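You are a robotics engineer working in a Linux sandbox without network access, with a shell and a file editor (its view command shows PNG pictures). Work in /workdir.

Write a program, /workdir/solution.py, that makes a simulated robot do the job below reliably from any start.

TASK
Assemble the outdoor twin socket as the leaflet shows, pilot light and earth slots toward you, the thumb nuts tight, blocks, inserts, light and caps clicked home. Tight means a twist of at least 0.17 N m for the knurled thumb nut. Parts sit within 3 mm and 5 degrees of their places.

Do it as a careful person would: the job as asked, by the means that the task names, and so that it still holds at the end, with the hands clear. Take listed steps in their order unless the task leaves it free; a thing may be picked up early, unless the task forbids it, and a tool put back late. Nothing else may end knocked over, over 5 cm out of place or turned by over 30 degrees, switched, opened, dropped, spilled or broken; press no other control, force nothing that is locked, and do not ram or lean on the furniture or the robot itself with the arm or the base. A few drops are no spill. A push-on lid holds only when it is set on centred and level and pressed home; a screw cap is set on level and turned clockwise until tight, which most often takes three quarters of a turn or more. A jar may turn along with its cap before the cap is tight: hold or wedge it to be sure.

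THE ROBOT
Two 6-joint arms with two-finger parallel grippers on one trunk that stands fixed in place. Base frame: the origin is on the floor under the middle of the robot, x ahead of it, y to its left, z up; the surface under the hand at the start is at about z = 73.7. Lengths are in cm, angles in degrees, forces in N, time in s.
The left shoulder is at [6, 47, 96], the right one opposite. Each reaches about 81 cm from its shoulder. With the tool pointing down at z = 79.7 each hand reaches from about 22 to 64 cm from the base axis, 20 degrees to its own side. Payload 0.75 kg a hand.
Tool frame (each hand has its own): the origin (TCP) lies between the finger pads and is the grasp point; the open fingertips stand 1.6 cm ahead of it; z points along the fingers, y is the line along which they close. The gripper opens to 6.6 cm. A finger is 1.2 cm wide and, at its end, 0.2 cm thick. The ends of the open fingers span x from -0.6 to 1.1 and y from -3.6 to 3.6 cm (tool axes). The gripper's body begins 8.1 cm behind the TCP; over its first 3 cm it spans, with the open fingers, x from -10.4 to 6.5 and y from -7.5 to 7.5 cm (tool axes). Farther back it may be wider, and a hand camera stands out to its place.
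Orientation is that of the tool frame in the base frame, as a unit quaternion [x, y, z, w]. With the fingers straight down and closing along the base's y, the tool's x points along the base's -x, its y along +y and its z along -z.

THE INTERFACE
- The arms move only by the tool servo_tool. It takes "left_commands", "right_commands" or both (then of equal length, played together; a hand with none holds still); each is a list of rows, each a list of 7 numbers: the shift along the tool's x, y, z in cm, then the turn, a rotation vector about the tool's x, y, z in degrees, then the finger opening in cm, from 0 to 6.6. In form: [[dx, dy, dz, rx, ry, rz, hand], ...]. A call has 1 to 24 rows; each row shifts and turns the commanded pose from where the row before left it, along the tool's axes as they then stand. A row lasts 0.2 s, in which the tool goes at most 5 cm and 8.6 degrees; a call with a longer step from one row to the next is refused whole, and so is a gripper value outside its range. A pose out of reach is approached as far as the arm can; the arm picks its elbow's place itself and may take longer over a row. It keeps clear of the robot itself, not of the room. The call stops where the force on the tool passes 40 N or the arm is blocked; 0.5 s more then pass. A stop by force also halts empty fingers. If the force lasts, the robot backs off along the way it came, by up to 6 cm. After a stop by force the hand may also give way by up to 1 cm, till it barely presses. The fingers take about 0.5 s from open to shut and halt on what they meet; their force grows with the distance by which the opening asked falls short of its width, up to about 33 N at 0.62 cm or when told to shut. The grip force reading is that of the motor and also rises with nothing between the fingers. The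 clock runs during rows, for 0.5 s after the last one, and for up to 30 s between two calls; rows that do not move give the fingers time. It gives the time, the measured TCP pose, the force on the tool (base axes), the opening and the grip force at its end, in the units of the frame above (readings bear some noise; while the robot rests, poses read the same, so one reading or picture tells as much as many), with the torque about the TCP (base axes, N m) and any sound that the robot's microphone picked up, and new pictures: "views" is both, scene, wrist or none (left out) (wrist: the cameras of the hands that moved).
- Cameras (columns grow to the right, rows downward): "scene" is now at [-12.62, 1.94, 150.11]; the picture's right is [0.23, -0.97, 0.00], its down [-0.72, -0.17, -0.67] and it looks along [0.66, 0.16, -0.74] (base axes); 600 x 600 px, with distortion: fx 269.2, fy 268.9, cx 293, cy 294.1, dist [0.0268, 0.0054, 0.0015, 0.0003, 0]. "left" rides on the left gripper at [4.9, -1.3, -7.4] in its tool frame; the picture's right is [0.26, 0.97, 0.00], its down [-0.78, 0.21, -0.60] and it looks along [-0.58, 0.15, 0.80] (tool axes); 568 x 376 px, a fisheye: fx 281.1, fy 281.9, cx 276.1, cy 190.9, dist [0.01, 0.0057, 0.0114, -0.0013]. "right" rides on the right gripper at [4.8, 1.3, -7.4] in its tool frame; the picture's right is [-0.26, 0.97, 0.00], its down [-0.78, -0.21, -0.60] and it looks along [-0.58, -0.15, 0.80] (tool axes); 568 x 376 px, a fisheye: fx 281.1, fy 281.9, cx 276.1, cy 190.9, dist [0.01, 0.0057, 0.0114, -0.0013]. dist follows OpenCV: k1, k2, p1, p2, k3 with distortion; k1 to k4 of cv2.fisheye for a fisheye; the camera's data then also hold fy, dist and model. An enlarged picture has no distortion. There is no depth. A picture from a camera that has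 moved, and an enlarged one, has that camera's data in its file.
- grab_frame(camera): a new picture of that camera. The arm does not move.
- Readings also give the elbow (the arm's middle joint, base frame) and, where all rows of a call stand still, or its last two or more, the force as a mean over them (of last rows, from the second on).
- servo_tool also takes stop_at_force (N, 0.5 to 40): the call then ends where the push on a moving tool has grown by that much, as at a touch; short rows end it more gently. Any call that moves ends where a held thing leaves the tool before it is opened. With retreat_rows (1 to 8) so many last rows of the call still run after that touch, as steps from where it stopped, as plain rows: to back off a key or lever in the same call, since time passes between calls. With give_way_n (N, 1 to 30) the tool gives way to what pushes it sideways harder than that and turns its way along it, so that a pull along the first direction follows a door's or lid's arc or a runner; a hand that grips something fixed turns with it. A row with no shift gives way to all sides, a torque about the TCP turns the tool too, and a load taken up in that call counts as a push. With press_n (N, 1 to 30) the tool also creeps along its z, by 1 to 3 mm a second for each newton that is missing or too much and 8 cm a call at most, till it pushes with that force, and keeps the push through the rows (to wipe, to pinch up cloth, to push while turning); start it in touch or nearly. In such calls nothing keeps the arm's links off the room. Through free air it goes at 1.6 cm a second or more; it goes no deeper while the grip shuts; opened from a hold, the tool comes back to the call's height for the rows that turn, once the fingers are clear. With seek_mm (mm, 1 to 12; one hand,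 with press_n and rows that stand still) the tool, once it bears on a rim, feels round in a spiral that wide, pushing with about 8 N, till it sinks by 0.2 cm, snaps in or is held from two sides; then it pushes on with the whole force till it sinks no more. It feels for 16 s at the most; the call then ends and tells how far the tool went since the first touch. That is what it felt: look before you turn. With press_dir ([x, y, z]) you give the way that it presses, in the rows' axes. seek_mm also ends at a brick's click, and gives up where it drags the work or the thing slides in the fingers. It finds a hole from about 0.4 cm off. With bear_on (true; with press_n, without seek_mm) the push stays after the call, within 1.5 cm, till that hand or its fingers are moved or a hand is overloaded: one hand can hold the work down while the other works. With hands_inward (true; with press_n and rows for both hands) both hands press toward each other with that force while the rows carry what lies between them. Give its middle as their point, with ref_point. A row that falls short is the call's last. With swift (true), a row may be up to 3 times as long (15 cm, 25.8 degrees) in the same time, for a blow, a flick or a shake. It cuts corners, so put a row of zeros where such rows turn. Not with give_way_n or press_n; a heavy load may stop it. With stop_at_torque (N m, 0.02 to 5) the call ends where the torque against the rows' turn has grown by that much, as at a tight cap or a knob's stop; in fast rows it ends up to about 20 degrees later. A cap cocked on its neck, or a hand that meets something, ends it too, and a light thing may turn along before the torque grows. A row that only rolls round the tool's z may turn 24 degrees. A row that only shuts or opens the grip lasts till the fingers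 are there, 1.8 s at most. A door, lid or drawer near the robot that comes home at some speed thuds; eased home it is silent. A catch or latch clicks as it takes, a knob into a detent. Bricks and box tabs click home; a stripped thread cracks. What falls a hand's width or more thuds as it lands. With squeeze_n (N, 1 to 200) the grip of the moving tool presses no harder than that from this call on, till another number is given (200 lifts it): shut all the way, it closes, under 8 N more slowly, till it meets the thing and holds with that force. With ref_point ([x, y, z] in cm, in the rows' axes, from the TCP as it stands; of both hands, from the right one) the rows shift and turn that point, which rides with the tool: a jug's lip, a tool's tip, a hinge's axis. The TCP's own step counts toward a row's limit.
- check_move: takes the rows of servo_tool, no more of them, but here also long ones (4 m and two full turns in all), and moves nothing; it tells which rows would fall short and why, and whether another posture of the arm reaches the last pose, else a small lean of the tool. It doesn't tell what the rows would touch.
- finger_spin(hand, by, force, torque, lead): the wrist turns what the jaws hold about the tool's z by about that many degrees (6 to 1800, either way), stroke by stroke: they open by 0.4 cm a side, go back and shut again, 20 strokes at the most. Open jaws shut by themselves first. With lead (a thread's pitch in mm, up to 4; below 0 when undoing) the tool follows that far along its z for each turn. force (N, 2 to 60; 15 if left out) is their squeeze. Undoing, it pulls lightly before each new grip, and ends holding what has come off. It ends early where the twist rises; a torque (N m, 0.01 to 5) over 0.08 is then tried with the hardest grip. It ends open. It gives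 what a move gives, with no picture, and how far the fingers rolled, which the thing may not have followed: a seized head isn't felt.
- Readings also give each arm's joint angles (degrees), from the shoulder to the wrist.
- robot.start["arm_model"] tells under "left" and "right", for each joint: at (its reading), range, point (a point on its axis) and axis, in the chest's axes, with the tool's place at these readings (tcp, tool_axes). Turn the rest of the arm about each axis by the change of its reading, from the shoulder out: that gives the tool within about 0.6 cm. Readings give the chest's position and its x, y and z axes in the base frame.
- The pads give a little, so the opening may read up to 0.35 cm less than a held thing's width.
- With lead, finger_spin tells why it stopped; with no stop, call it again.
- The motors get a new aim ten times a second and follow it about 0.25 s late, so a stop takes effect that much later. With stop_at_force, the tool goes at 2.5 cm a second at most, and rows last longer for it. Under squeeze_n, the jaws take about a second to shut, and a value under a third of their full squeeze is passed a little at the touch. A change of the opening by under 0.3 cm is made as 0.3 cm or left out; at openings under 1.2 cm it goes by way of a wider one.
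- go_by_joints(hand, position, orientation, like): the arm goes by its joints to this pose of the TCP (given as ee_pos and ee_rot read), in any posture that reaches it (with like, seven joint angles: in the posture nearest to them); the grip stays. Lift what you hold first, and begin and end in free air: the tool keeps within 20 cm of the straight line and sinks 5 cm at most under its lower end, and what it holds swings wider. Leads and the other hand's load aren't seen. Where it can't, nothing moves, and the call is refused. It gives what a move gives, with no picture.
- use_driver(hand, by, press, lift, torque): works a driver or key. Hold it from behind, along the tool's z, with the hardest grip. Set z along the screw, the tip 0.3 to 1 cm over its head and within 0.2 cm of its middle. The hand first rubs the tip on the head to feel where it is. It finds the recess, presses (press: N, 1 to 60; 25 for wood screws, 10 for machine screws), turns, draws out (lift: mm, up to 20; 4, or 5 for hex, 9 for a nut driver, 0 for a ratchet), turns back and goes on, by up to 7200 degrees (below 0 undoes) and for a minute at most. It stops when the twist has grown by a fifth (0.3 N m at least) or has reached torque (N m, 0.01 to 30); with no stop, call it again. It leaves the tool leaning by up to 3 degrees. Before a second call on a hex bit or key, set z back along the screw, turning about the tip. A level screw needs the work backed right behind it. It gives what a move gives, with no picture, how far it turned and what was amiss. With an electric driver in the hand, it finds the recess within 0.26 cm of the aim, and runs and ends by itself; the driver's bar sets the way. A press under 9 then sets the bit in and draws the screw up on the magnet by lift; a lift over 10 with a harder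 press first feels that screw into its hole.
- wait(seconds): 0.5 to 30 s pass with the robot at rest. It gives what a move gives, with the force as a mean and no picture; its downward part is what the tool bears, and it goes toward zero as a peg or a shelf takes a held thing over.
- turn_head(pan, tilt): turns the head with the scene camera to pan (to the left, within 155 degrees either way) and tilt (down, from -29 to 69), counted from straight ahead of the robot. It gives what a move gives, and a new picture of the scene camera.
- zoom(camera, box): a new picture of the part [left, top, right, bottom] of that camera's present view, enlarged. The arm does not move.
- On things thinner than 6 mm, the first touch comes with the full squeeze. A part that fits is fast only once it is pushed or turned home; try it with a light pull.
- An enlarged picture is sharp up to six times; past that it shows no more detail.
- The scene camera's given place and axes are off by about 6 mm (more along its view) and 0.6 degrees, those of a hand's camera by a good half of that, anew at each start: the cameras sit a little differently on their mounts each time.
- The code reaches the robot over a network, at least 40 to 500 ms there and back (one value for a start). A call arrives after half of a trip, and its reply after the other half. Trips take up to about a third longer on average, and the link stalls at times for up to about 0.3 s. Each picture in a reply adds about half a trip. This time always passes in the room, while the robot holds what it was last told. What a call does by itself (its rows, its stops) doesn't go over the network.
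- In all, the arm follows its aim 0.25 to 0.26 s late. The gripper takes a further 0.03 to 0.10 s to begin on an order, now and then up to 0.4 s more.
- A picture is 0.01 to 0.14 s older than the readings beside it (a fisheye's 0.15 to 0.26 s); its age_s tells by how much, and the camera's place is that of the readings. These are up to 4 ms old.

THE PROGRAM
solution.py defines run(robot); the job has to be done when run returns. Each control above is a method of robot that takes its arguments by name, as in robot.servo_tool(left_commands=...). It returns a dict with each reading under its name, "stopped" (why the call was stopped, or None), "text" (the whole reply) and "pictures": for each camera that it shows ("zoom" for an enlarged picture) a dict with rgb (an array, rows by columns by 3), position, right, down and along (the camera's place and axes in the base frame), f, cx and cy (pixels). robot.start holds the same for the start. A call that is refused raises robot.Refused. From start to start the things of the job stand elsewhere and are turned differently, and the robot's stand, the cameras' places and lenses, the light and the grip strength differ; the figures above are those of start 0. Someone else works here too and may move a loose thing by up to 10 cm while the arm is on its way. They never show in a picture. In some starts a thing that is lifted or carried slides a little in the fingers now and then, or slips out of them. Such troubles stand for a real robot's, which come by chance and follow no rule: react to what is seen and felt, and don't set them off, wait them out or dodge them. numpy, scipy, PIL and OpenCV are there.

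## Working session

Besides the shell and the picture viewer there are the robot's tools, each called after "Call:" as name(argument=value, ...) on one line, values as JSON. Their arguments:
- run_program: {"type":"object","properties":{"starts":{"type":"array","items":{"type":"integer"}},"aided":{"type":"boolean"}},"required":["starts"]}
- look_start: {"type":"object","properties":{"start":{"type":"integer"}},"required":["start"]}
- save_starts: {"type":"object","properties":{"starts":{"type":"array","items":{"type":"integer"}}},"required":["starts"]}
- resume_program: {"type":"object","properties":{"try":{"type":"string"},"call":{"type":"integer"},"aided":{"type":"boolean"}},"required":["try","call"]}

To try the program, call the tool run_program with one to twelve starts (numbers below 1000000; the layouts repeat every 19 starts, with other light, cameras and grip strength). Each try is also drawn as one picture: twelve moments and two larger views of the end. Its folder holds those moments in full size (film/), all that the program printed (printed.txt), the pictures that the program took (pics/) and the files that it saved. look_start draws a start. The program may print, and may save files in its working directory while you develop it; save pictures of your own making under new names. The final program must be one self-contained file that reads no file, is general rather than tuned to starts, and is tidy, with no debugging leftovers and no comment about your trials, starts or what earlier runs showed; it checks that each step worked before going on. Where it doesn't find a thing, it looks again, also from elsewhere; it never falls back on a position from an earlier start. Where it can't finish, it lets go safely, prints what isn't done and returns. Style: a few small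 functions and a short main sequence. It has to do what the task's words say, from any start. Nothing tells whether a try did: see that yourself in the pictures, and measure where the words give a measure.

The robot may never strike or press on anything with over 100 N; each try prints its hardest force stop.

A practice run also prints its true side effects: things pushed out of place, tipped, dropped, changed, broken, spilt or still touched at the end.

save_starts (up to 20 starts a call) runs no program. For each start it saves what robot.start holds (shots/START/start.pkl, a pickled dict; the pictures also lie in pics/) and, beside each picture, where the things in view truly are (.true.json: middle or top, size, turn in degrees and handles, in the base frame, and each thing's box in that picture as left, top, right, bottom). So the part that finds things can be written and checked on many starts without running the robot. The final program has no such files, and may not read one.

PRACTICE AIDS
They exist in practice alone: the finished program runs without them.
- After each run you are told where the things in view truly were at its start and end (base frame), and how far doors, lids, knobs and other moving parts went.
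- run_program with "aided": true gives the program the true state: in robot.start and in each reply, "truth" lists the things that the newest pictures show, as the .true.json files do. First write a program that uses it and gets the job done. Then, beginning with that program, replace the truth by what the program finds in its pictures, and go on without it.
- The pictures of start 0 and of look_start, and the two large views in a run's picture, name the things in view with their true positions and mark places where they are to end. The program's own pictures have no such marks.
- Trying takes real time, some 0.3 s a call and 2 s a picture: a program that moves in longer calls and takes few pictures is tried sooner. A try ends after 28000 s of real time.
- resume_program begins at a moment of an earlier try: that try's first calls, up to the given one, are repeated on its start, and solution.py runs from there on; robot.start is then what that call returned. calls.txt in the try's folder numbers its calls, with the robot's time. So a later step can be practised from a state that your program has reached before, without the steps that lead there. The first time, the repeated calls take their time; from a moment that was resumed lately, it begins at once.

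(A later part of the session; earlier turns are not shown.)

View /tmp/m1.png

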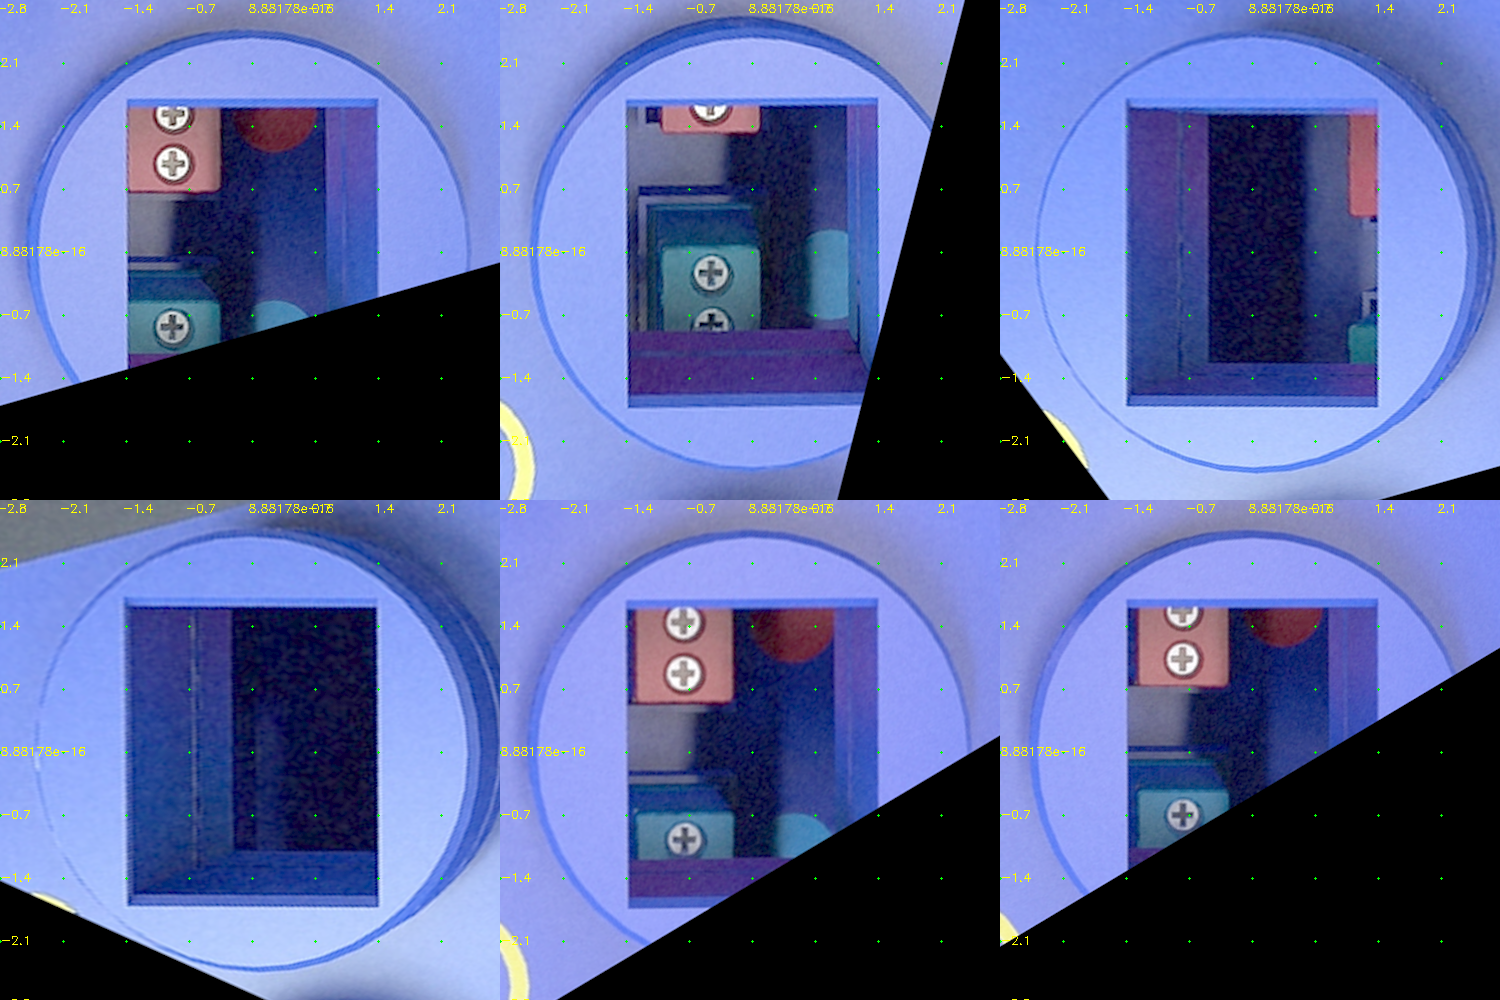

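```bash
cd /workdir; wc -l src/*.py; cat dev/build.sh; cat src/a_geom.py src/b_kin.py src/c_view.py
```

```text
  160 src/a_geom.py
   31 src/b_kin.py
  186 src/c_view.py
  252 src/d_models.py
  134 src/e_find.py
  146 src/f_arm.py
  207 src/g_plan.py
  240 src/h_bench.py
  157 src/i_act.py
   88 src/j_nut.py
  188 src/k_main.py
 1789 total
#!/bin/bash
# build.sh STOP  -> dev build
cd /workdir; (cat src/*.py dev/hooks.py; echo "STOP = ${1:-16}"; cat ${2:-dev/e14.py}) > solution.py; python -c "exec(open('/workdir/solution.py').read())"
import collections
import contextlib
import functools
import itertools
import os

os.environ.setdefault('OPENBLAS_NUM_THREADS', '1')

import cv2
import numpy as np
from scipy.spatial import ConvexHull, cKDTree
from scipy.spatial.transform import Rotation

cv2.setNumThreads(1)
norm, inv = np.linalg.norm, np.linalg.inv
X, Y, Z = np.eye(3)
SIGNS = (1, -1)


# ---------------------------------------------------------------- poses (4 x 4, cm)

def shift(*p):
    pose = np.eye(4)
    pose[:3, 3] = np.ravel(p)
    return pose


def twist(v):
    """Pose(s) from a shift in cm and a rotation vector in degrees."""
    rows = np.array(v, float).reshape(-1, 6)
    pose = np.zeros((len(rows), 4, 4))
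    pose[:, :3, :3] = Rotation.from_rotvec(rows[:, 3:], degrees=True).as_matrix()
    pose[:, :3, 3], pose[:, 3, 3] = rows[:, :3], 1
    return pose.reshape(np.shape(v)[:-1] + (4, 4))


def untwist(pose):
    return np.concatenate([pose[..., :3, 3], Rotation.from_matrix(pose[..., :3, :3]).as_rotvec(degrees=True)], -1)


def turn(axis, degrees):
    return twist(np.multiply.outer(degrees, np.r_[0, 0, 0, axis]))


def carry(pose, points):
    return np.asarray(points) @ np.swapaxes(pose[..., :3, :3], -1, -2) + pose[..., None, :3, 3]


def unit(v):
    return v / (norm(v, axis=-1, keepdims=True) + 1e-12)


def angle(a, b):
    return np.degrees(np.arccos(np.clip(np.sum(unit(a) * unit(b), -1), -1, 1)))


def adjoint(pose):
    """Maps a small twist of the frame `pose` to the same motion of its parent frame."""
    rot = pose[:3, :3]
    return np.block([[rot, np.radians(np.cross(pose[:3, 3], rot.T).T)], [0 * rot, rot]])


def doubt(sigmas, pose=np.eye(4)):
    """Covariance of a twist that has these deviations in the frame `pose`."""
    root = adjoint(pose) * sigmas
    return root @ root.T


def ring(radius, z=0., centre=(0, 0), n=24):
    a = (np.arange(n) + .5) * 2 * np.pi / n
    return np.c_[centre[0] + radius * np.cos(a), centre[1] + radius * np.sin(a), np.full(n, z)]


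def rect(half_x, half_y, z=0., centre=(0, 0)):
    return np.array([[centre[0] + a * half_x, centre[1] + b * half_y, z] for a, b in ((1, 1), (-1, 1), (-1, -1), (1, -1))])


# ---------------------------------------------------------------- shapes

class Shape:
    """Convex solids and the edges that a camera can see on them.

    An edge sample is a point, a tangent and a radius; with a radius it stands for a cylinder's outline."""

    def __init__(self, step):
        self.step, self.solids, self.corners = step, [], []
        self.edges = np.zeros((0, 7))

    def line(self, a, b, radius=0.):
        a, b = np.array(a, float), np.array(b, float)
        n = int(norm(b - a) / self.step + .987)
        points = a + np.outer((np.arange(n) + .5) / n, b - a)
        self.edges = np.r_[self.edges, np.c_[points, np.tile([*unit(b - a), radius], (n, 1))]]

    def loop(self, points):
        for a, b in zip(points, np.roll(points, 1, 0)):
            self.line(a, b)

    def circle(self, radius, z, centre=(0, 0), pose=np.eye(4)):
        points = ring(radius, z, centre, max(8, int(6.283 * radius / self.step)))
        along = unit(np.cross(Z, points - [*centre, z])) @ pose[:3, :3].T
        self.edges = np.r_[self.edges, np.c_[carry(pose, points), along, np.zeros(len(points))]]

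    def hull(self, *points):
        points = np.vstack(points)
        self.corners.append(points)
        self.solids.append(np.unique(ConvexHull(points).equations.round(5) + 0., axis=0))

    def brick(self, xs, ys, zs, edges=True):
        corners = np.array(list(itertools.product(xs, ys, zs)), float)
        self.hull(corners)
        for a, b in itertools.combinations(corners, 2):
            if edges and np.count_nonzero(a - b) == 1:
                self.line(a, b)

    def drum(self, radius, low, high, centre=(0, 0), rims=(0, 1)):
        self.hull(ring(radius, low, centre), ring(radius, high, centre))
        for rim in rims:
            self.circle(radius, (low, high)[rim], centre)
        for sign in SIGNS:
            self.line([*centre, low], [*centre, high], sign * radius)

    def add(self, other, pose=np.eye(4)):
        for corners in other.corners:
            self.hull(carry(pose, corners))
        points, along, radius = np.split(other.edges, (3, 6), axis=1)
        self.edges = np.r_[self.edges, np.c_[carry(pose, points), along @ pose[:3, :3].T, radius]]
        return self

    def distance(self, points):
        """How far the points lie outside the shape at least; below zero inside it."""
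        return np.min([(points @ planes[:, :3].T + planes[:, 3]).max(-1) for planes in self.solids], 0)

    def fuse(self):
        """Drops the edges where solids meet flush."""
        along = self.edges[:, None, 3:6]
        across = unit(np.cross(along, np.where(abs(along[..., 2:]) > .9, X, Z)))
        around = ring(.04, n=8)
        probes = self.edges[:, None, :3] + across * around[:, :1] + np.cross(along, across) * around[:, 1:2]
        self.edges = self.edges[((self.distance(probes) < 0).sum(1) % 4 > 0) | (self.edges[:, 6] != 0)]

    def outline(self, eye):
        """Edge points and tangents for an eye at this place."""
        points, along, radius = self.edges[:, :3], self.edges[:, 3:6], self.edges[:, 6:]
        side = np.cross(along, eye - points)
        lean = np.clip(abs(radius) / (norm(side, axis=1, keepdims=True) + 1e-9), 0, 1)
        side = unit(side)
        return points + radius * np.sqrt(1 - lean ** 2) * side + abs(radius) * lean * np.cross(side, along), along

    def hides(self, eye, points, grow=-.012):
        """Which of the points this shape covers, seen from the eye."""
        hidden = np.zeros(len(points), bool)
        for planes in self.solids:
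            here, there = (planes[:, :3] @ p.T + planes[:, 3:] - grow for p in (points, eye[None]))
            near = ~hidden & ~((here > 0) & (there > 0)).any(0)
            if near.any():
                rate = there - here[:, near] + 1e-12
                cut = -here[:, near] / rate
                hidden[near] = np.where(rate < 0, cut, 0).max(0).clip(0) < np.where(rate > 0, cut, 1).min(0).clip(None, 1)
        return hidden


# ---------------------------------------------------------------- the arms' geometry

SHOULDER = {'left': np.array([6., 47, 96]), 'right': np.array([6., -47, 96])}
UPPER_ARM, FOREARM, HAND, ELBOW_SET = 30.585, 30., 19.97, 11.227
JOINT_AXES = (Z, Y, Y, X, Y, X)
LINKS = (np.eye(4), turn(Y, ELBOW_SET) @ shift(UPPER_ARM * Z) @ turn(Y, -90 - ELBOW_SET), shift(FOREARM * X),
         np.eye(4), np.eye(4), shift(HAND * X) @ turn(Y, 90))


def forward(side, joints):
    """Tool pose at these joint angles, and the tool's twist for a degree of each joint."""
    pose, screws = shift(SHOULDER[side]), []
    for value, axis, link in zip(joints, JOINT_AXES, LINKS):
        screws.append(adjoint(pose)[:, 3:] @ axis)
        pose = pose @ turn(axis, value) @ link
    return pose, adjoint(inv(pose)) @ np.array(screws).T


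def joints_for(side, pose):
    """Joint angles (elbow up and never straight, wrist not flipped) for one tool pose or many."""
    wrist = pose[..., :3, 3] - HAND * pose[..., :3, 2] - SHOULDER[side]
    reach = norm(wrist, axis=-1)
    bend = np.arccos(np.clip((reach ** 2 - UPPER_ARM ** 2 - FOREARM ** 2) / (2 * UPPER_ARM * FOREARM), -1, .94))
    lean = np.arccos(wrist[..., 2] / reach) - np.arctan2(FOREARM * np.sin(bend), UPPER_ARM + FOREARM * np.cos(bend))
    waist, lean, bend = np.degrees([np.arctan2(wrist[..., 1], wrist[..., 0]), lean, bend])
    m = turn(Y, 90 - lean - bend) @ turn(Z, -waist) @ pose @ turn(Y, -90)
    hand = np.degrees([np.arctan2(m[..., 1, 0], -m[..., 2, 0]), np.arccos(m[..., 0, 0].clip(-1, 1)),
                       np.arctan2(m[..., 0, 1], m[..., 0, 2])])
    return np.stack([waist, lean - ELBOW_SET, bend + ELBOW_SET, *hand], -1)


# ---------------------------------------------------------------- seeing

# Of `count` edge samples the share `match` lies on edges of the picture; `proof` counts each such edge only once.
Fit = collections.namedtuple('Fit', 'pose info match score count proof')
NUDGE = 1e-3
NUDGES = twist(NUDGE * np.eye(6))
RNG = np.random.default_rng(0)


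def direction_bins(normals):
    return np.round(np.arctan2(normals[..., 1], normals[..., 0]) * 8 / np.pi).astype(int) % 8


def shares(pixels, normals, miss, pitch):
    """Samples that have found the same piece of an edge share it, and the nearest gets the most."""
    found, claim = pixels + miss[:, None] * normals, 1 / (1 + miss ** 2)
    apart, rivals = cKDTree(found).query(found, 12)
    normals, across = normals[:, None], np.stack([found[rivals] - found[:, None], normals[rivals]])
    beside, parallel = abs((across * normals).sum(-1))
    return claim / ((1 - apart / pitch).clip(0) * (beside < 1.5) * (parallel > .9) * claim[rivals]).sum(1)


class View:
    """An enlarged (pinhole) picture with its camera's pose, and the fitting of shapes to it."""

    def __init__(self, picture, pose, covers=()):
        self.rgb, self.pose, self.covers = picture['rgb'], pose, list(covers)
        self.f, self.centre = picture['f'], np.array([picture['cx'], picture['cy']]) - .5
        self.size = np.array(self.rgb.shape[1::-1])
        self.tone = cv2.GaussianBlur(self.rgb.astype(np.float32), (0, 0), .9)
        self.maps, self.explained = {}, np.zeros(self.rgb.shape[:2], np.uint8)

    def pixels(self, points):
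        """Where points that are given in the camera's frame show."""
        return points[..., :2] / np.maximum(points[..., 2:], .1) * self.f + self.centre

    def project(self, points):
        return self.pixels(carry(inv(self.pose), points))

    def from_above(self, point, radius, scale):
        """What the camera would show round this point if it faced down, at so many pixels to the cm."""
        pose, half = shift(self.pose[:3, 3]) @ DOWN, int(radius * scale)
        x, y, z = scale * carry(inv(pose), [point])[0]
        lens = lambda f, cx, cy: np.array([[f, 0, cx], [0, f, cy], [0, 0, 1]])
        warp = lens(z, half - x, half - y) @ (inv(pose) @ self.pose)[:3, :3] @ inv(lens(self.f, *self.centre))
        rgb = cv2.GaussianBlur(self.rgb, (0, 0), .3 * self.f / norm([x, y, z]))
        rgb = cv2.warpPerspective(rgb, warp, (2 * half, 2 * half), borderMode=cv2.BORDER_REPLICATE)
        return View(dict(rgb=rgb, f=z, cx=half - x + .5, cy=half - y + .5), pose)

    def likeness(self, colour):
        """Which pixels have this colour."""
        if colour not in self.maps:
            hue, saturation, value = cv2.split(cv2.cvtColor(self.tone, cv2.COLOR_RGB2HSV))
            least = colour[2] * np.where(value > 235, .35, 1)
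            self.maps[colour] = ((abs((hue - colour[0] + 180) % 360 - 180) < colour[1] + 2 / (saturation + .001))
                                 & (saturation >= least) & (saturation <= colour[3]) & (value > 25))
        return self.maps[colour]

    def explain(self, shape, pose):
        """Marks a thing as known: it covers what is behind it, and its edges are no sign of anything else."""
        points, along, _ = self.visible(shape, pose)
        strokes = np.stack([self.project(carry(pose, points + a * shape.step / 2 * along)) for a in SIGNS], 1)
        cv2.polylines(self.explained, list(strokes.round().astype(np.int32)), False, 1, 4)
        self.covers.append((shape, pose, -.1))

    def on_plane(self, pixels, height):
        pixels = np.atleast_2d(pixels)
        rays = np.c_[(pixels - self.centre) / self.f, np.ones(len(pixels))] @ self.pose[:3, :3].T
        return self.pose[:3, 3] + rays * (height - self.pose[2, 3]) / rays[:, 2:]

    def shows(self, points):
        """Which points are in the picture and not covered by something else."""
        pixels = self.project(points)
        shown = ((pixels > 4) & (pixels < self.size - 5)).all(1)
        shown[shown] = self.explained[tuple(pixels[shown, ::-1].round().astype(int).T)] == 0
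        for shape, pose, grow in self.covers:
            back = inv(pose)
            shown[shown] = ~shape.hides((back @ self.pose)[:3, 3], carry(back, points[shown]), grow)
        return shown

    def visible(self, shape, pose):
        eye = (inv(pose) @ self.pose)[:3, 3]
        points, along = shape.outline(eye)
        keep = norm(np.cross(along, unit(points - eye)), axis=1) > .25
        keep[keep] = ~shape.hides(eye, points[keep])
        keep[keep] = self.shows(carry(pose, points[keep]))
        return points[keep], along[keep], keep

    def trace(self, pose, points, along):
        """Pixels and normals of edge samples, and how far each moves along its normal with a twist of the shape."""
        seen = inv(self.pose) @ pose
        pixels = self.pixels(carry(seen, points))
        normals = unit(self.pixels(carry(seen, points + .01 * along)) - pixels) @ [[0, 1], [-1, 0]]
        moved = self.pixels(carry(seen @ NUDGES, points)) - pixels
        return pixels, normals, (moved * normals).sum(-1).T / NUDGE

    def edge_map(self, blur):
        """For eight directions, how much of an edge lies near each pixel."""
        if 0 not in self.maps:
            gx, gy = (cv2.Sobel(np.sqrt(self.tone + 12), cv2.CV_32F, *order, scale=2.25) for order in ((1, 0), (0, 1)))
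            cos, sin = (cv2.GaussianBlur(m.sum(2), (0, 0), 1) for m in (gx * gx - gy * gy, 2 * gx * gy))
            power = np.hypot(cos, sin) + 1e-6
            gain = 1 / (power + 3.) * (.6 + .4 * power / (power + 150.))
            self.maps[0] = [(gain * (2 * (cos * np.cos(a) + sin * np.sin(a)) - power)).clip(0).astype(np.float32)
                            for a in np.arange(8) * np.pi / 4]
        if blur not in self.maps:
            reach = np.ones((2 * int(blur / 2) + 1,) * 2, np.uint8)
            self.maps[blur] = np.array([cv2.convertScaleAbs(cv2.GaussianBlur(cv2.dilate(m, reach), (0, 0), blur / 2), alpha=255)
                                        for m in self.maps[0]])
        return self.maps[blur]

    def support(self, pixels, normals, blur):
        """Mean edge strength (0 to 1) under these samples."""
        spots = np.clip(pixels + .5, 0, self.size - 1).astype(int)
        return self.edge_map(blur)[direction_bins(normals), spots[..., 1], spots[..., 0]].mean(-1) / 255

    def search(self, shape, guess, cov, tries=1500):
        """Draws poses round the guess and narrows down on those whose edges lie on the picture's."""
        points, along, _ = self.visible(shape, guess)
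        if len(points) < 12:
            return []
        pick = np.linspace(0, len(points) - 1, min(len(points), 160)).astype(int)
        points = points[pick]
        _, normals, slope = self.trace(guess, points, along[pick])
        root = np.linalg.cholesky(cov)
        _, gain, axes = np.linalg.svd(slope @ root / np.sqrt(len(points)), full_matrices=False)
        root = root @ axes.T
        draws, width = np.zeros((1, 6)), 1.2
        for blur in (12, 12, 6, 6, 3, 3):
            fresh = draws[RNG.integers(len(draws), size=tries)] + width * RNG.normal(size=(tries, 6))
            draws = np.r_[draws, fresh]
            poses = guess @ twist(draws @ root.T)
            score = self.support(self.pixels(carry(inv(self.pose) @ poses, points)), normals, blur)
            best = np.argsort(.002 * (draws ** 2).sum(1) - score)[:tries // 60]
            draws, poses, width = draws[best], poses[best], np.minimum(.35 * blur / (gain + 1e-9), .6)
        return [poses[0], poses[np.argmax(norm((draws - draws[0]) * gain, axis=1))]]

    def offsets(self, pixels, normals, reach):
        """Distance from each sample to the likeliest edge along its normal, and that edge's contrast."""
        steps = np.arange(-2 * reach - 3, 2 * reach + 4) / 2
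        spots = pixels[:, None] + normals[:, None] * steps[:, None]
        aside = 1.5 * normals[:, None] @ [[0, 1], [-1, 0]]
        left, mid, right = (cv2.remap(self.tone, (spots + k * aside).astype(np.float32), None, cv2.INTER_CUBIC,
                                      borderMode=cv2.BORDER_REPLICATE) for k in (-1, 0, 1))
        profile = (left + mid + right) / 3
        rise = norm(profile[:, 2:] - profile[:, :-2], axis=2)
        before, peak, after = rise[:, :-2], rise[:, 1:-1], rise[:, 2:]
        contrast = (peak - norm(right - left, axis=2)[:, 2:-2] / 2).clip(0) * (peak >= before) * (peak >= after)
        contrast *= 9 / np.sqrt(profile[:, 2:-2].mean(2).clip(0) + 12)
        best = np.arange(len(pixels)), np.argmax(contrast / (contrast + 8) * np.exp(-(steps[2:-2] / reach) ** 2), 1)
        fine = .25 * (after[best] - before[best]) / np.maximum(2 * peak[best] - before[best] - after[best], 1e-6)
        return steps[2:-2][best[1]] + fine.clip(-.5, .5), contrast[best]

    def refine(self, shape, pose, guess, cov):
        """Least squares on the edges, held to the guess by its covariance."""
        prior = inv(cov)
        for k, reach in enumerate((6, 5, 4, 3, 3, 2, 2)):
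            if k in (0, 3):
                points, along, _ = self.visible(shape, pose)
            if len(points) < 12:
                return Fit(guess, 0 * prior, 0., 0., 0, 0.)
            pixels, normals, slope = self.trace(pose, points, along)
            miss, contrast = self.offsets(pixels, normals, reach)
            clear, step = contrast ** 2 / (contrast ** 2 + 2.), np.zeros(6)
            share = shares(pixels, normals, miss, shape.step * self.f / norm((pose - self.pose)[:3, 3]))
            for scale in (reach, reach / 2, reach / 4):
                weight = share * clear ** 3 / (1 + ((miss - slope @ step) / scale) ** 2) ** 2
                info = slope.T @ (slope * weight[:, None]) / (.25 + .01 * weight.sum())
                pull = slope.T @ (weight * miss) / (.25 + .01 * weight.sum())
                step = np.linalg.solve(info + prior, pull + prior @ untwist(inv(pose) @ guess))
            pose = pose @ twist(step)
        hits, away = clear * np.exp(-((miss - slope @ step) / 1.5) ** 2), untwist(inv(pose) @ guess)
        odds = hits - .002 * away @ prior @ away
        return Fit(pose, info, hits.mean(), odds.mean(), len(points), max((odds - .15) @ share, 0))

    def locate(self, shape, guess, cov, tries=1500):
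        nearest, *others = (self.refine(shape, start, guess, cov) for start in [guess, *self.search(shape, guess, cov, tries)])
        return better(nearest, others, .02)


def better(fit, others, margin):
    """The first fit, unless the picture speaks for another more by this share."""
    best = max([fit, *others], key=lambda other: other.proof)
    return best if best.proof > fit.proof * (1 + margin) else fit
```

```bash
cd /workdir; cat src/d_models.py src/e_find.py
```

```text
# ---------------------------------------------------------------- the kit, in the frame of the box

BOX_TOP, STUD_TOP, FLOOR, RAILS, TABLE = 5.8, 7.53, .41, 1.2, -1.
PLATE, BOSS_TOP, FLANGE, COLLAR, DECK = .6, 1.9, 2.46, 1.14, 6.85
STUDS = [(a * 4.1, b * 7.6) for a, b in ((-1, 1), (1, -1), (1, 1), (-1, -1))]
SEATS = {'blue': 0., 'red': 4.4, 'green': -4.4}
BOSSES, LIGHT_HOLE, STAND = [(0, -3), (0, 3)], (-3.6, 0), (-6, -29)
MAT = np.array([(-19.3, -35.8), (13.2, 35.8)])
TIP = np.array([.32, 0, 1.6])
DOWN, HEADINGS = turn(Y, 180), turn(Z, np.arange(0, 360, 15))


def box_shape():
    s = Shape(.45)
    s.brick((-5, 5), (-8.5, 8.5), (0, FLOOR))
    for a in SIGNS:
        s.brick((a * 5, a * 4.69), (-8.5, 8.5), (FLOOR, BOX_TOP))
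        s.brick((-1.24, 1.24), (a * 8.5, a * 8.19), (FLOOR, 3.))
        for b in SIGNS:
            s.brick((a * 1.24, a * 4.69), (b * 8.5, b * 8.19), (FLOOR, BOX_TOP))
            s.brick((a * 3.19, a * 4.69), (b * 6.69, b * 8.19), (FLOOR, BOX_TOP))
    s.fuse()
    s.edges = s.edges[s.edges[:, 2] > np.where(abs(s.edges[:, 0]) < 1.3, 2.9, BOX_TOP - .01)]
    for stud in STUDS:
        s.drum(.235, BOX_TOP, STUD_TOP, stud)
    for y in SEATS.values():
        s.loop(rect(1.155, 1.66, 1.12, (0, y)))
        s.loop(rect(.745, 1.24, FLOOR + .02, (0, y)))
        s.circle(.79, FLOOR + .02, (2.295, y))
        for a in SIGNS:
            s.brick((a * 1.155, a * .95), (y - 1.66, y + 1.66), (FLOOR, 1.12), False)
            s.brick((-1.155, 1.155), (y + a * 1.66, y + a * 1.45), (FLOOR, 1.12), False)
    return s


def jig_shape():
    """The mat with the box's stops, the rails and the light's stand."""
    s = Shape(.7)
    s.brick(*MAT.T, (TABLE, 0), False)
    s.loop(rect(*np.ptp(MAT, axis=0) / 2, 0, MAT.mean(0)))
    s.brick(STAND[0] + 1.5 * np.array(SIGNS), STAND[1] + 1.5 * np.array(SIGNS), (0, 1.2))
    for a in SIGNS:
        s.brick((-16.45, 11.5), (24 + a * 5.3, 24 + a * 6.3), (0, 1.12))
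        s.brick((-2.5, 2.5), (a * 8.6, a * 9.8), (0, 1.13))
        for b in SIGNS:
            s.brick((a * 5.08, a * 6.3), (b * 5.4, b * 8.2), (0, 1.13))
    return s


def back_shape():
    """The corner behind the rails, which the hands keep out of."""
    s = Shape(1)
    s.brick((15.5, 45), (13, 60), (TABLE, 10), False)
    return s


def body_shape():
    """The plate that carries the arms, in the base frame, with the margin that the robot keeps from it."""
    s = Shape(1)
    s.brick((-10, 18.2), (-62, 62), (80, 84.7), False)
    return s


def leaflet_shape():
    s = Shape(1)
    s.hull(rect(8, 22.3, 0, (7.4, 0)), rect(.5, 22.3, 26.5, (15, 0)))
    return s


def block_shape():
    s = Shape(.15)
    s.brick((-.8, .8), (-1.3, 1.3), (.1, 2.37))
    s.hull(rect(.7, 1.2), rect(.8, 1.3, .1))
    s.loop(rect(.8, 1.3, 2.04))
    for y in (-.835, 0, .835):
        s.circle(.35, 2.4, (0, y))
        s.circle(.28, 2.4, (0, y))
        for a, radius in itertools.product(SIGNS, (.177, .254)):
            s.circle(radius, 0, pose=shift(a * .8, y, 1.3) @ turn(Y, 90))
    return s


def grommet_shape():
    s = Shape(.15)
    for a in SIGNS:
        s.brick((a * .185, a * .55), (-1.6, 1.6), (0, 3.08))
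    s.brick((-.185, .185), (-1.2, 1.2), (.3, 3.08))
    s.fuse()
    return s


def gasket_shape():
    s = Shape(.35)
    for a in SIGNS:
        s.brick((a * 5, a * 4.3), (-6.7, 6.7), (0, .4))
        s.brick((-3.2, 3.2), (a * 8.5, a * 7.8), (0, .4))
        for b in SIGNS:
            s.brick((a * 5, a * 3.2), (b * 8.5, b * 6.7), (0, .4))
    s.fuse()
    for stud in STUDS:
        s.circle(.293, .4, stud)
    return s


def panel_shape():
    s = Shape(.3)
    s.brick((-5, 5), (-8.5, 8.5), (0, PLATE))
    for stud in STUDS:
        s.circle(.3, PLATE, stud)
    for boss in BOSSES:
        s.drum(2.43, PLATE, BOSS_TOP, boss)
        s.loop(rect(1.39, 1.7, BOSS_TOP, boss))
    for radius in (1.045, .81):
        s.circle(radius, PLATE + .02, LIGHT_HOLE)
    return s


def nut_shape():
    s = Shape(.13)
    s.drum(1.06, .4, 1.28)
    s.drum(.6, 0, .4)
    s.circle(.28, 1.3)
    s.circle(.28, 0)
    return s


def insert_shape():
    s = Shape(.2)
    s.drum(2.3, FLANGE, 3.38)
    s.brick((-1.4, 1.4), (-1.6, 1.6), (.16, FLANGE))
    s.hull(rect(1.24, 1.44), rect(1.4, 1.6, .16))
    s.step = .1
    s.loop(rect(.375, .105, 3.38, (-.57, 0)))
    for a in SIGNS:
        s.loop(carry(shift(.57, a * .7, 3.38) @ turn(Z, -30 * a), rect(.385, .105)))
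        for y in (-.86, 0, .86):
            s.circle(.22, 0, pose=shift(a * 1.4, y, .82) @ turn(Y, 90))
    return s


def light_shape():
    s = Shape(.1)
    s.drum(.495, .12, COLLAR)
    s.drum(.8, COLLAR, 1.6)
    s.drum(.735, 1.6, 2.2)
    s.hull(ring(.395), ring(.495, .12))
    s.hull(ring(.735, 2.2), ring(.54, 2.45), ring(.1, 2.58))
    return s


def cap_shape():
    s = Shape(.3)
    s.drum(2.83, 0, 2.45)
    s.hull(ring(2.83, 2.45), ring(2.745, 2.55))
    for radius, z in ((2.745, 2.55), (2.83, 1.53), (2.83, 2.19)):
        s.circle(radius, z)
    return s


def finger_section(opening, depth):
    """Corners of both fingers, this far behind their ends."""
    xs, ys = (.82 + .198 * depth, -.175 - .356 * depth), (.098 * depth, .17 + .443 * min(depth, 5.8))
    return np.array([[(xs[i], a * (opening / 2 + ys[k]), TIP[2] - depth) for i, k in ((0, 0), (1, 0), (1, 1), (0, 1))]
                     for a in SIGNS])


@functools.cache
def fingers_shape(opening):
    s = Shape(.15)
    for a, end, middle, root in zip(SIGNS, *(finger_section(opening, depth) for depth in (0, 4.9, 7.5))):
        s.hull(end, middle)
        s.hull(middle, root)
        s.brick((-2.6, 3.), (a * (opening / 2 + .55), a * (opening / 2 + 2.75)), (-5.8, -4.5), False)
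        s.loop(end)
        for k in range(3):
            s.line(end[k - 1], middle[k - 1])
    return s


@functools.cache
def hand_points(side, opening):
    """Points on the fingers, and on the hand's rail, camera, bracket and wrist."""
    sections = np.concatenate([finger_section(opening, depth) for depth in (0, .5, 1, 1.6, 2.3, 3, 3.8, 4.6, 5.4, 6.2, 7)])
    fingers = np.concatenate([sections, (sections[:, :2] + sections[:, :1:-1]) / 2, sections[:, 2:].mean(1, keepdims=True)], 1)
    bulges = [(2.65, a * (opening / 2 + y), -5.3) for a in SIGNS for y in (.6, 2.7)]
    camera = turn(Z, -15 if side == 'left' else 15) @ shift(5.05, 0, -7.4) @ turn(Y, -37)
    body = [*((a * (2.8 - .14 * abs(y)), y, -7.7) for a in (-1, 0, 1) for y in np.linspace(-7.5, 7.5, 11)),
            *carry(camera, [*rect(.75, .75, -.3), *rect(.75, .75, -1.8)]),
            *((x, y, z) for x, z in ((-6.3, -11.5), (-8.1, -10.6), (-9.9, -9.8), (-11, -12.3)) for y in (-2.3, -.8, .8, 2.3)),
            *ring(3.4, -13, n=8), *ring(3.6, -17, n=8), *ring(4.5, -22, n=8)]
    return np.r_[fingers.reshape(-1, 3), bulges], np.array(body)


class Kind:
    """A sort of part: how it looks, how it can lie and where it can be pinched.

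    A pinch is a frame whose y is the closing line, with the part's width along it."""

    def __init__(self, name, shape, colour, rests, pinches, folds, swing=180, painted_above=-1, stands=True, field=0):
        self.name, self.shape, self.colour = name, shape, colour
        self.twins = turn(Z, np.arange(folds) * 360 / folds)
        self.points = np.r_[np.vstack(shape.corners), shape.edges[::3, :3]]
        self.painted = self.points[self.points[:, 2] > painted_above]
        self.middle = (self.points.min(0) + self.points.max(0)) / 2
        self.radius, self.height = norm(self.points - self.middle, axis=1).max(), self.points[:, 2].max()
        self.field = field or self.radius + 3      # the radius that a close-up of it takes in
        self.attitudes = np.concatenate([turn(Z, np.arange(0, 360 / (1 if tilt % 180 else folds), 15)) @ turn(axis, tilt)
                                         for axis, tilt in [(Y, 0)] + rests])
        lying = [turn(*rest) @ twin for rest in rests[:1] for twin in self.twins[::max(folds // 4, 1)]]
        self.stops = np.concatenate([HEADINGS[::2] @ way for way in [np.eye(4)] * stands + lying])
        tilts = np.arange(-swing, swing + 1, 6 if len(pinches) > 9 else 3)
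        tips = twist([[*(.25 * np.sin(np.radians(tilt)) ** 4 * Z - TIP), 0, 0, 0] for tilt in tilts])
        swings = (turn(Y, tilts)[:, None] @ turn(Z, [0, 180]) @ DOWN @ tips[:, None]).reshape(-1, 4, 4)
        self.grasps = np.concatenate([frame @ swings for frame, _ in pinches])
        self.widths = np.repeat([width for _, width in pinches], len(swings))


def across(z, *widths, centre=(0, 0)):
    """Pinches at height z, evenly spread round the part's axis."""
    return [(shift(*centre, z) @ turn(Z, 180 * k / len(widths)), width) for k, width in enumerate(widths)]


BOX, JIG, LEAFLET, BACK, BODY = box_shape(), jig_shape(), leaflet_shape(), back_shape(), body_shape()
BOX_ON_JIG = Shape(JIG.step).add(BOX).add(JIG)
ANY_FACE = [(Y, 90), (X, 90), (Y, 180)]
# A colour is a hue, its tolerance, the least and the greatest saturation, and the share of the part that has it.
BLOCKS = {name: Kind(f'{name} block', block_shape(), (hue, 18, .35, 1, .65), ANY_FACE, across(1.35, 2.6, 1.6), 2)
          for name, hue in (('red', 350), ('blue', 197), ('green', 154))}
GROMMET = Kind('grommet', grommet_shape(), (0, 360, 0, .3, .7), ANY_FACE, across(2., 3.2, 1.1), 2)
GASKET = Kind('gasket', gasket_shape(), (15, 15, .4, 1, .001), [],
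              [(shift(x, y, -.1) @ turn(Z, 90 * (abs(x) > 4)), .7) for a in SIGNS for x, y in ((a * 4.65, 0), (0, a * 8.15))], 2, 42)
PANEL = Kind('panel', panel_shape(), (236, 14, .4, 1, .4), [],
             across(1., 2.7) + [pinch for boss in BOSSES for pinch in across(1.1, *[4.9] * 8, centre=boss)[2:6]], 1, 27)
NUT = Kind('nut', nut_shape(), (43, 21, .35, 1, .6), [(Y, 90), (Y, 180)], across(.65, *[2.2] * 12), 24, field=7)
INSERT = Kind('insert', insert_shape(), (0, 360, 0, .45, .7), [(Y, 68), (Y, -68), (X, 73), (X, -73), (Y, 180)],
              across(2.72, *[4.6] * 12), 1)
LIGHT = Kind('light', light_shape(), (0, 16, .45, 1, .5), [(Y, 90)], across(1.65, *[1.55] * 12), 24,
             painted_above=1.59, stands=False)
CAP = Kind('cap', cap_shape(), (0, 360, 0, .3, .7), [(Y, 90), (Y, 180)], across(1.3, *[5.7] * 12), 24)

# A step puts a part at its goal; the part first meets its seat when it is `entry` above that.
Step = collections.namedtuple('Step', 'kind goal entry clicks')
STEPS = [*(Step(BLOCKS[colour], shift(0, y, FLOOR), .71, True) for colour, y in SEATS.items()),
         *(Step(GROMMET, shift(0, a * 8.345, 2.75) @ turn(Z, 90), 3.05, False) for a in SIGNS),
         Step(GASKET, shift(0, 0, BOX_TOP), STUD_TOP - BOX_TOP, False),
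         Step(PANEL, shift(0, 0, DECK - PLATE), STUD_TOP - DECK + PLATE, False),
         *(Step(NUT, shift(*stud, DECK), STUD_TOP - DECK, False) for stud in STUDS),
         *(Step(INSERT, shift(*boss, DECK - PLATE + BOSS_TOP - FLANGE), FLANGE, True) for boss in BOSSES),
         Step(LIGHT, shift(*LIGHT_HOLE, DECK - COLLAR), COLLAR, True),
         *(Step(CAP, shift(*boss, DECK + .06), 2.15, True) for boss in BOSSES)]


# ---------------------------------------------------------------- finding loose parts

RESTING, PROPPED = (.3, .3, .12, .5, .5, 6), (.3, .3, .3, 10, 10, 6)


def levels(*points):
    """The heights at which a part may rest at these places."""
    heights = set()
    for x, y, _ in points:
        if abs(x) < 5 and abs(y) < 8.5:
            heights |= {FLOOR, DECK, DECK - PLATE + BOSS_TOP}
        elif (abs((x, y) - MAT.mean(0)) < np.ptp(MAT, axis=0) / 2 + .3).all():
            heights |= {0., RAILS * (abs(y - 24) < 6.3)}
        else:
            heights |= {TABLE}
    return sorted(heights)


def middle_of(kind, pose):
    return carry(pose, [kind.middle])[..., 0, :]


def foot_of(kind, pose):
    """The place under the middle of a part, level with its lowest point."""
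    return np.r_[middle_of(kind, pose)[:2], carry(pose, kind.points)[:, 2].min()]


def laid(kind, attitude, place):
    """Pose(s) of a part in this attitude with its middle over a place and its lowest point level with it."""
    pose = attitude.copy()
    pose[..., :3, 3] += place - middle_of(kind, pose)
    pose[..., 2, 3] += place[2] - carry(pose, kind.points)[..., 2].min(-1)
    return pose


def leeway(kind, pose, sigmas):
    """Covariance for a part that may be off by these deviations about its middle, along the axes of the jig."""
    return doubt(sigmas, inv(pose) @ shift(middle_of(kind, pose)))


def colour_probes(view, kind, pose):
    """Pixels that should have the part's colour (weights above zero) and pixels that should not."""
    rim = view.project(carry(pose, kind.painted))
    rim = rim[np.argmax(rim @ ring(1, n=12)[:, :2].T, 0)]
    rim = np.r_[rim, (rim + np.roll(rim, 1, 0)) / 2][::2]
    pixels = np.concatenate([rim.mean(0) + share * (rim - rim.mean(0)) for share in (.45, .8, 1.4)])
    return pixels, np.repeat([.5, .5, -1. * (kind.colour[2] > 0)], len(rim)) / len(rim) / kind.colour[4]


def weigh(view, kind, fit):
    """The fit, scored by how much of the picture speaks for it."""
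    pixels, weights = colour_probes(view, kind, fit.pose)
    columns, rows = np.clip(pixels, 0, view.size - 1).astype(int).T
    shown = view.shows(view.on_plane(pixels, middle_of(kind, fit.pose)[2]))
    tinted = np.clip(np.where(shown, view.likeness(kind.colour)[rows, columns], .5 * (weights > 0)) @ weights, 0, 1)
    score = (fit.score * tinted - .2) * np.sqrt(fit.count / len(kind.shape.edges))
    return fit._replace(score=score - .02 * (fit.pose[2, 2] < -.7))


def seat_fit(view, kind, guess):
    """Fits a loose part near the guess, lying flat unless the picture shows it propped up."""
    fit = lambda pose, sigmas: weigh(view, kind, view.locate(kind.shape, pose, leeway(kind, pose, sigmas), 300))
    foot, ray = foot_of(kind, guess), view.pose[:3, 3] - middle_of(kind, guess)
    rises = [z - foot[2] for z in levels(*foot + ring(1, n=4)) if abs(z - foot[2]) < 1.5] or [0]
    resting = max((fit(shift(ray * rise / ray[2]) @ guess, RESTING) for rise in rises),
                  key=lambda way: way.score - .02 * norm(way.pose[:3, 3] - guess[:3, 3]))
    propped = fit(resting.pose, PROPPED)
    if propped.score > resting.score + .05 and propped.proof > 1.1 * resting.proof:
        return propped._replace(score=propped.score - .05)
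    return resting


def rough_matches(view, kind, place, radius):
    """Slides the outline of each way that the part can lie over the picture; gives the best scores and poses."""
    scale = max(22 / kind.radius, 5)
    centre, n = place + kind.middle[2] * Z, int(radius * scale)
    top = view.from_above(centre, radius + 2 * kind.radius, scale)
    tint = top.likeness(kind.colour)
    if tint.sum() < 100:
        return []
    grid = (np.indices((48, 48))[::-1].reshape(2, -1).T + .5) * top.size / 48
    shown = cv2.resize(view.shows(top.on_plane(grid, centre[2] + .5)).reshape(48, 48).astype(np.float32), top.size)
    shown = cv2.erode(shown, np.ones((3, 3)))
    edges, found = (top.edge_map(3) / np.float32(255) - .25) * shown, []
    window = lambda image, u, v: image[v - n:v + n:2, u - n:u + n:2]
    whole = lambda pixels: np.clip(pixels + .5, n, top.size - n).astype(int)
    for pose in laid(kind, kind.attitudes, place):
        points, along, _ = top.visible(kind.shape, pose)
        pick = np.linspace(0, len(points) - 1, 60).astype(int)
        pixels, normals, _ = top.trace(pose, points[pick], along[pick])
        score = np.mean([window(edges[k], *at) for k, at in zip(direction_bins(normals), whole(pixels))], 0)
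        probes, weights = colour_probes(top, kind, pose)
        tinted = np.tensordot(weights, [window(tint, *at) for at in whole(probes)], 1)
        score *= np.sqrt(len(points) / len(kind.shape.edges)) * tinted.clip(0, 1)
        for _ in range(3):
            v, u = np.unravel_index(score.argmax(), score.shape)
            found.append((score[v, u], shift((n - 2 * u) / scale, (2 * v - n) / scale, 0) @ pose))
            score[max(v - 8, 0):v + 9, max(u - 8, 0):u + 9] = 0
    return found


def same_place(kind, a, b):
    return norm(middle_of(kind, a) - middle_of(kind, b)) < kind.radius


def same_attitude(kind, a, b, within):
    return norm(untwist(inv(a) @ b @ kind.twins)[:, 3:], axis=1).min() < within


def spot(kind, sights, places, ways):
    """Fits at the likeliest places within these (view, place, radius), in several ways at each; the best first."""
    rough = [(score, pose, view) for view, place, radius in sights for score, pose in rough_matches(view, kind, place, radius)]
    groups = []
    for score, pose, view in sorted(rough, key=lambda match: -match[0]):
        group = next((g for g in groups if same_place(kind, pose, g[0][1])), None)
        if group is None and len(groups) < places and score > .05:
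            groups.append([(view, pose)])
        elif group and len(group) < ways and not any(same_attitude(kind, pose, other, 25) for _, other in group):
            group.append((view, pose))
    return sorted((seat_fit(view, kind, pose) for group in groups for view, pose in group), key=lambda fit: -fit.score)


def find_leaflet(view):
    """Pose of the leaflet: its foot and sides are a step from dark to bright."""
    poses = twist([(x, y, TABLE, 0, 0, yaw) for x in np.arange(14, 30, .4) for y in range(-22, 4) for yaw in range(-14, 15)])
    bright, step = view.tone.mean(2), 0
    for a in SIGNS:
        foot = [(.15 * a, y, .4 * a) for y in range(-20, 21, 2)]
        sides = [(.58 * z, b * (21 - .7 * a), z) for b in SIGNS for z in range(1, 7)]
        u, v = np.moveaxis(np.clip(view.project(carry(poses, foot + sides)), 0, view.size - 1).astype(int), -1, 0)
        step = step + a * bright[v, u] * (1 if a > 0 else 1.15)
    return poses[step.clip(-10, 30).sum(1).argmax()]
```

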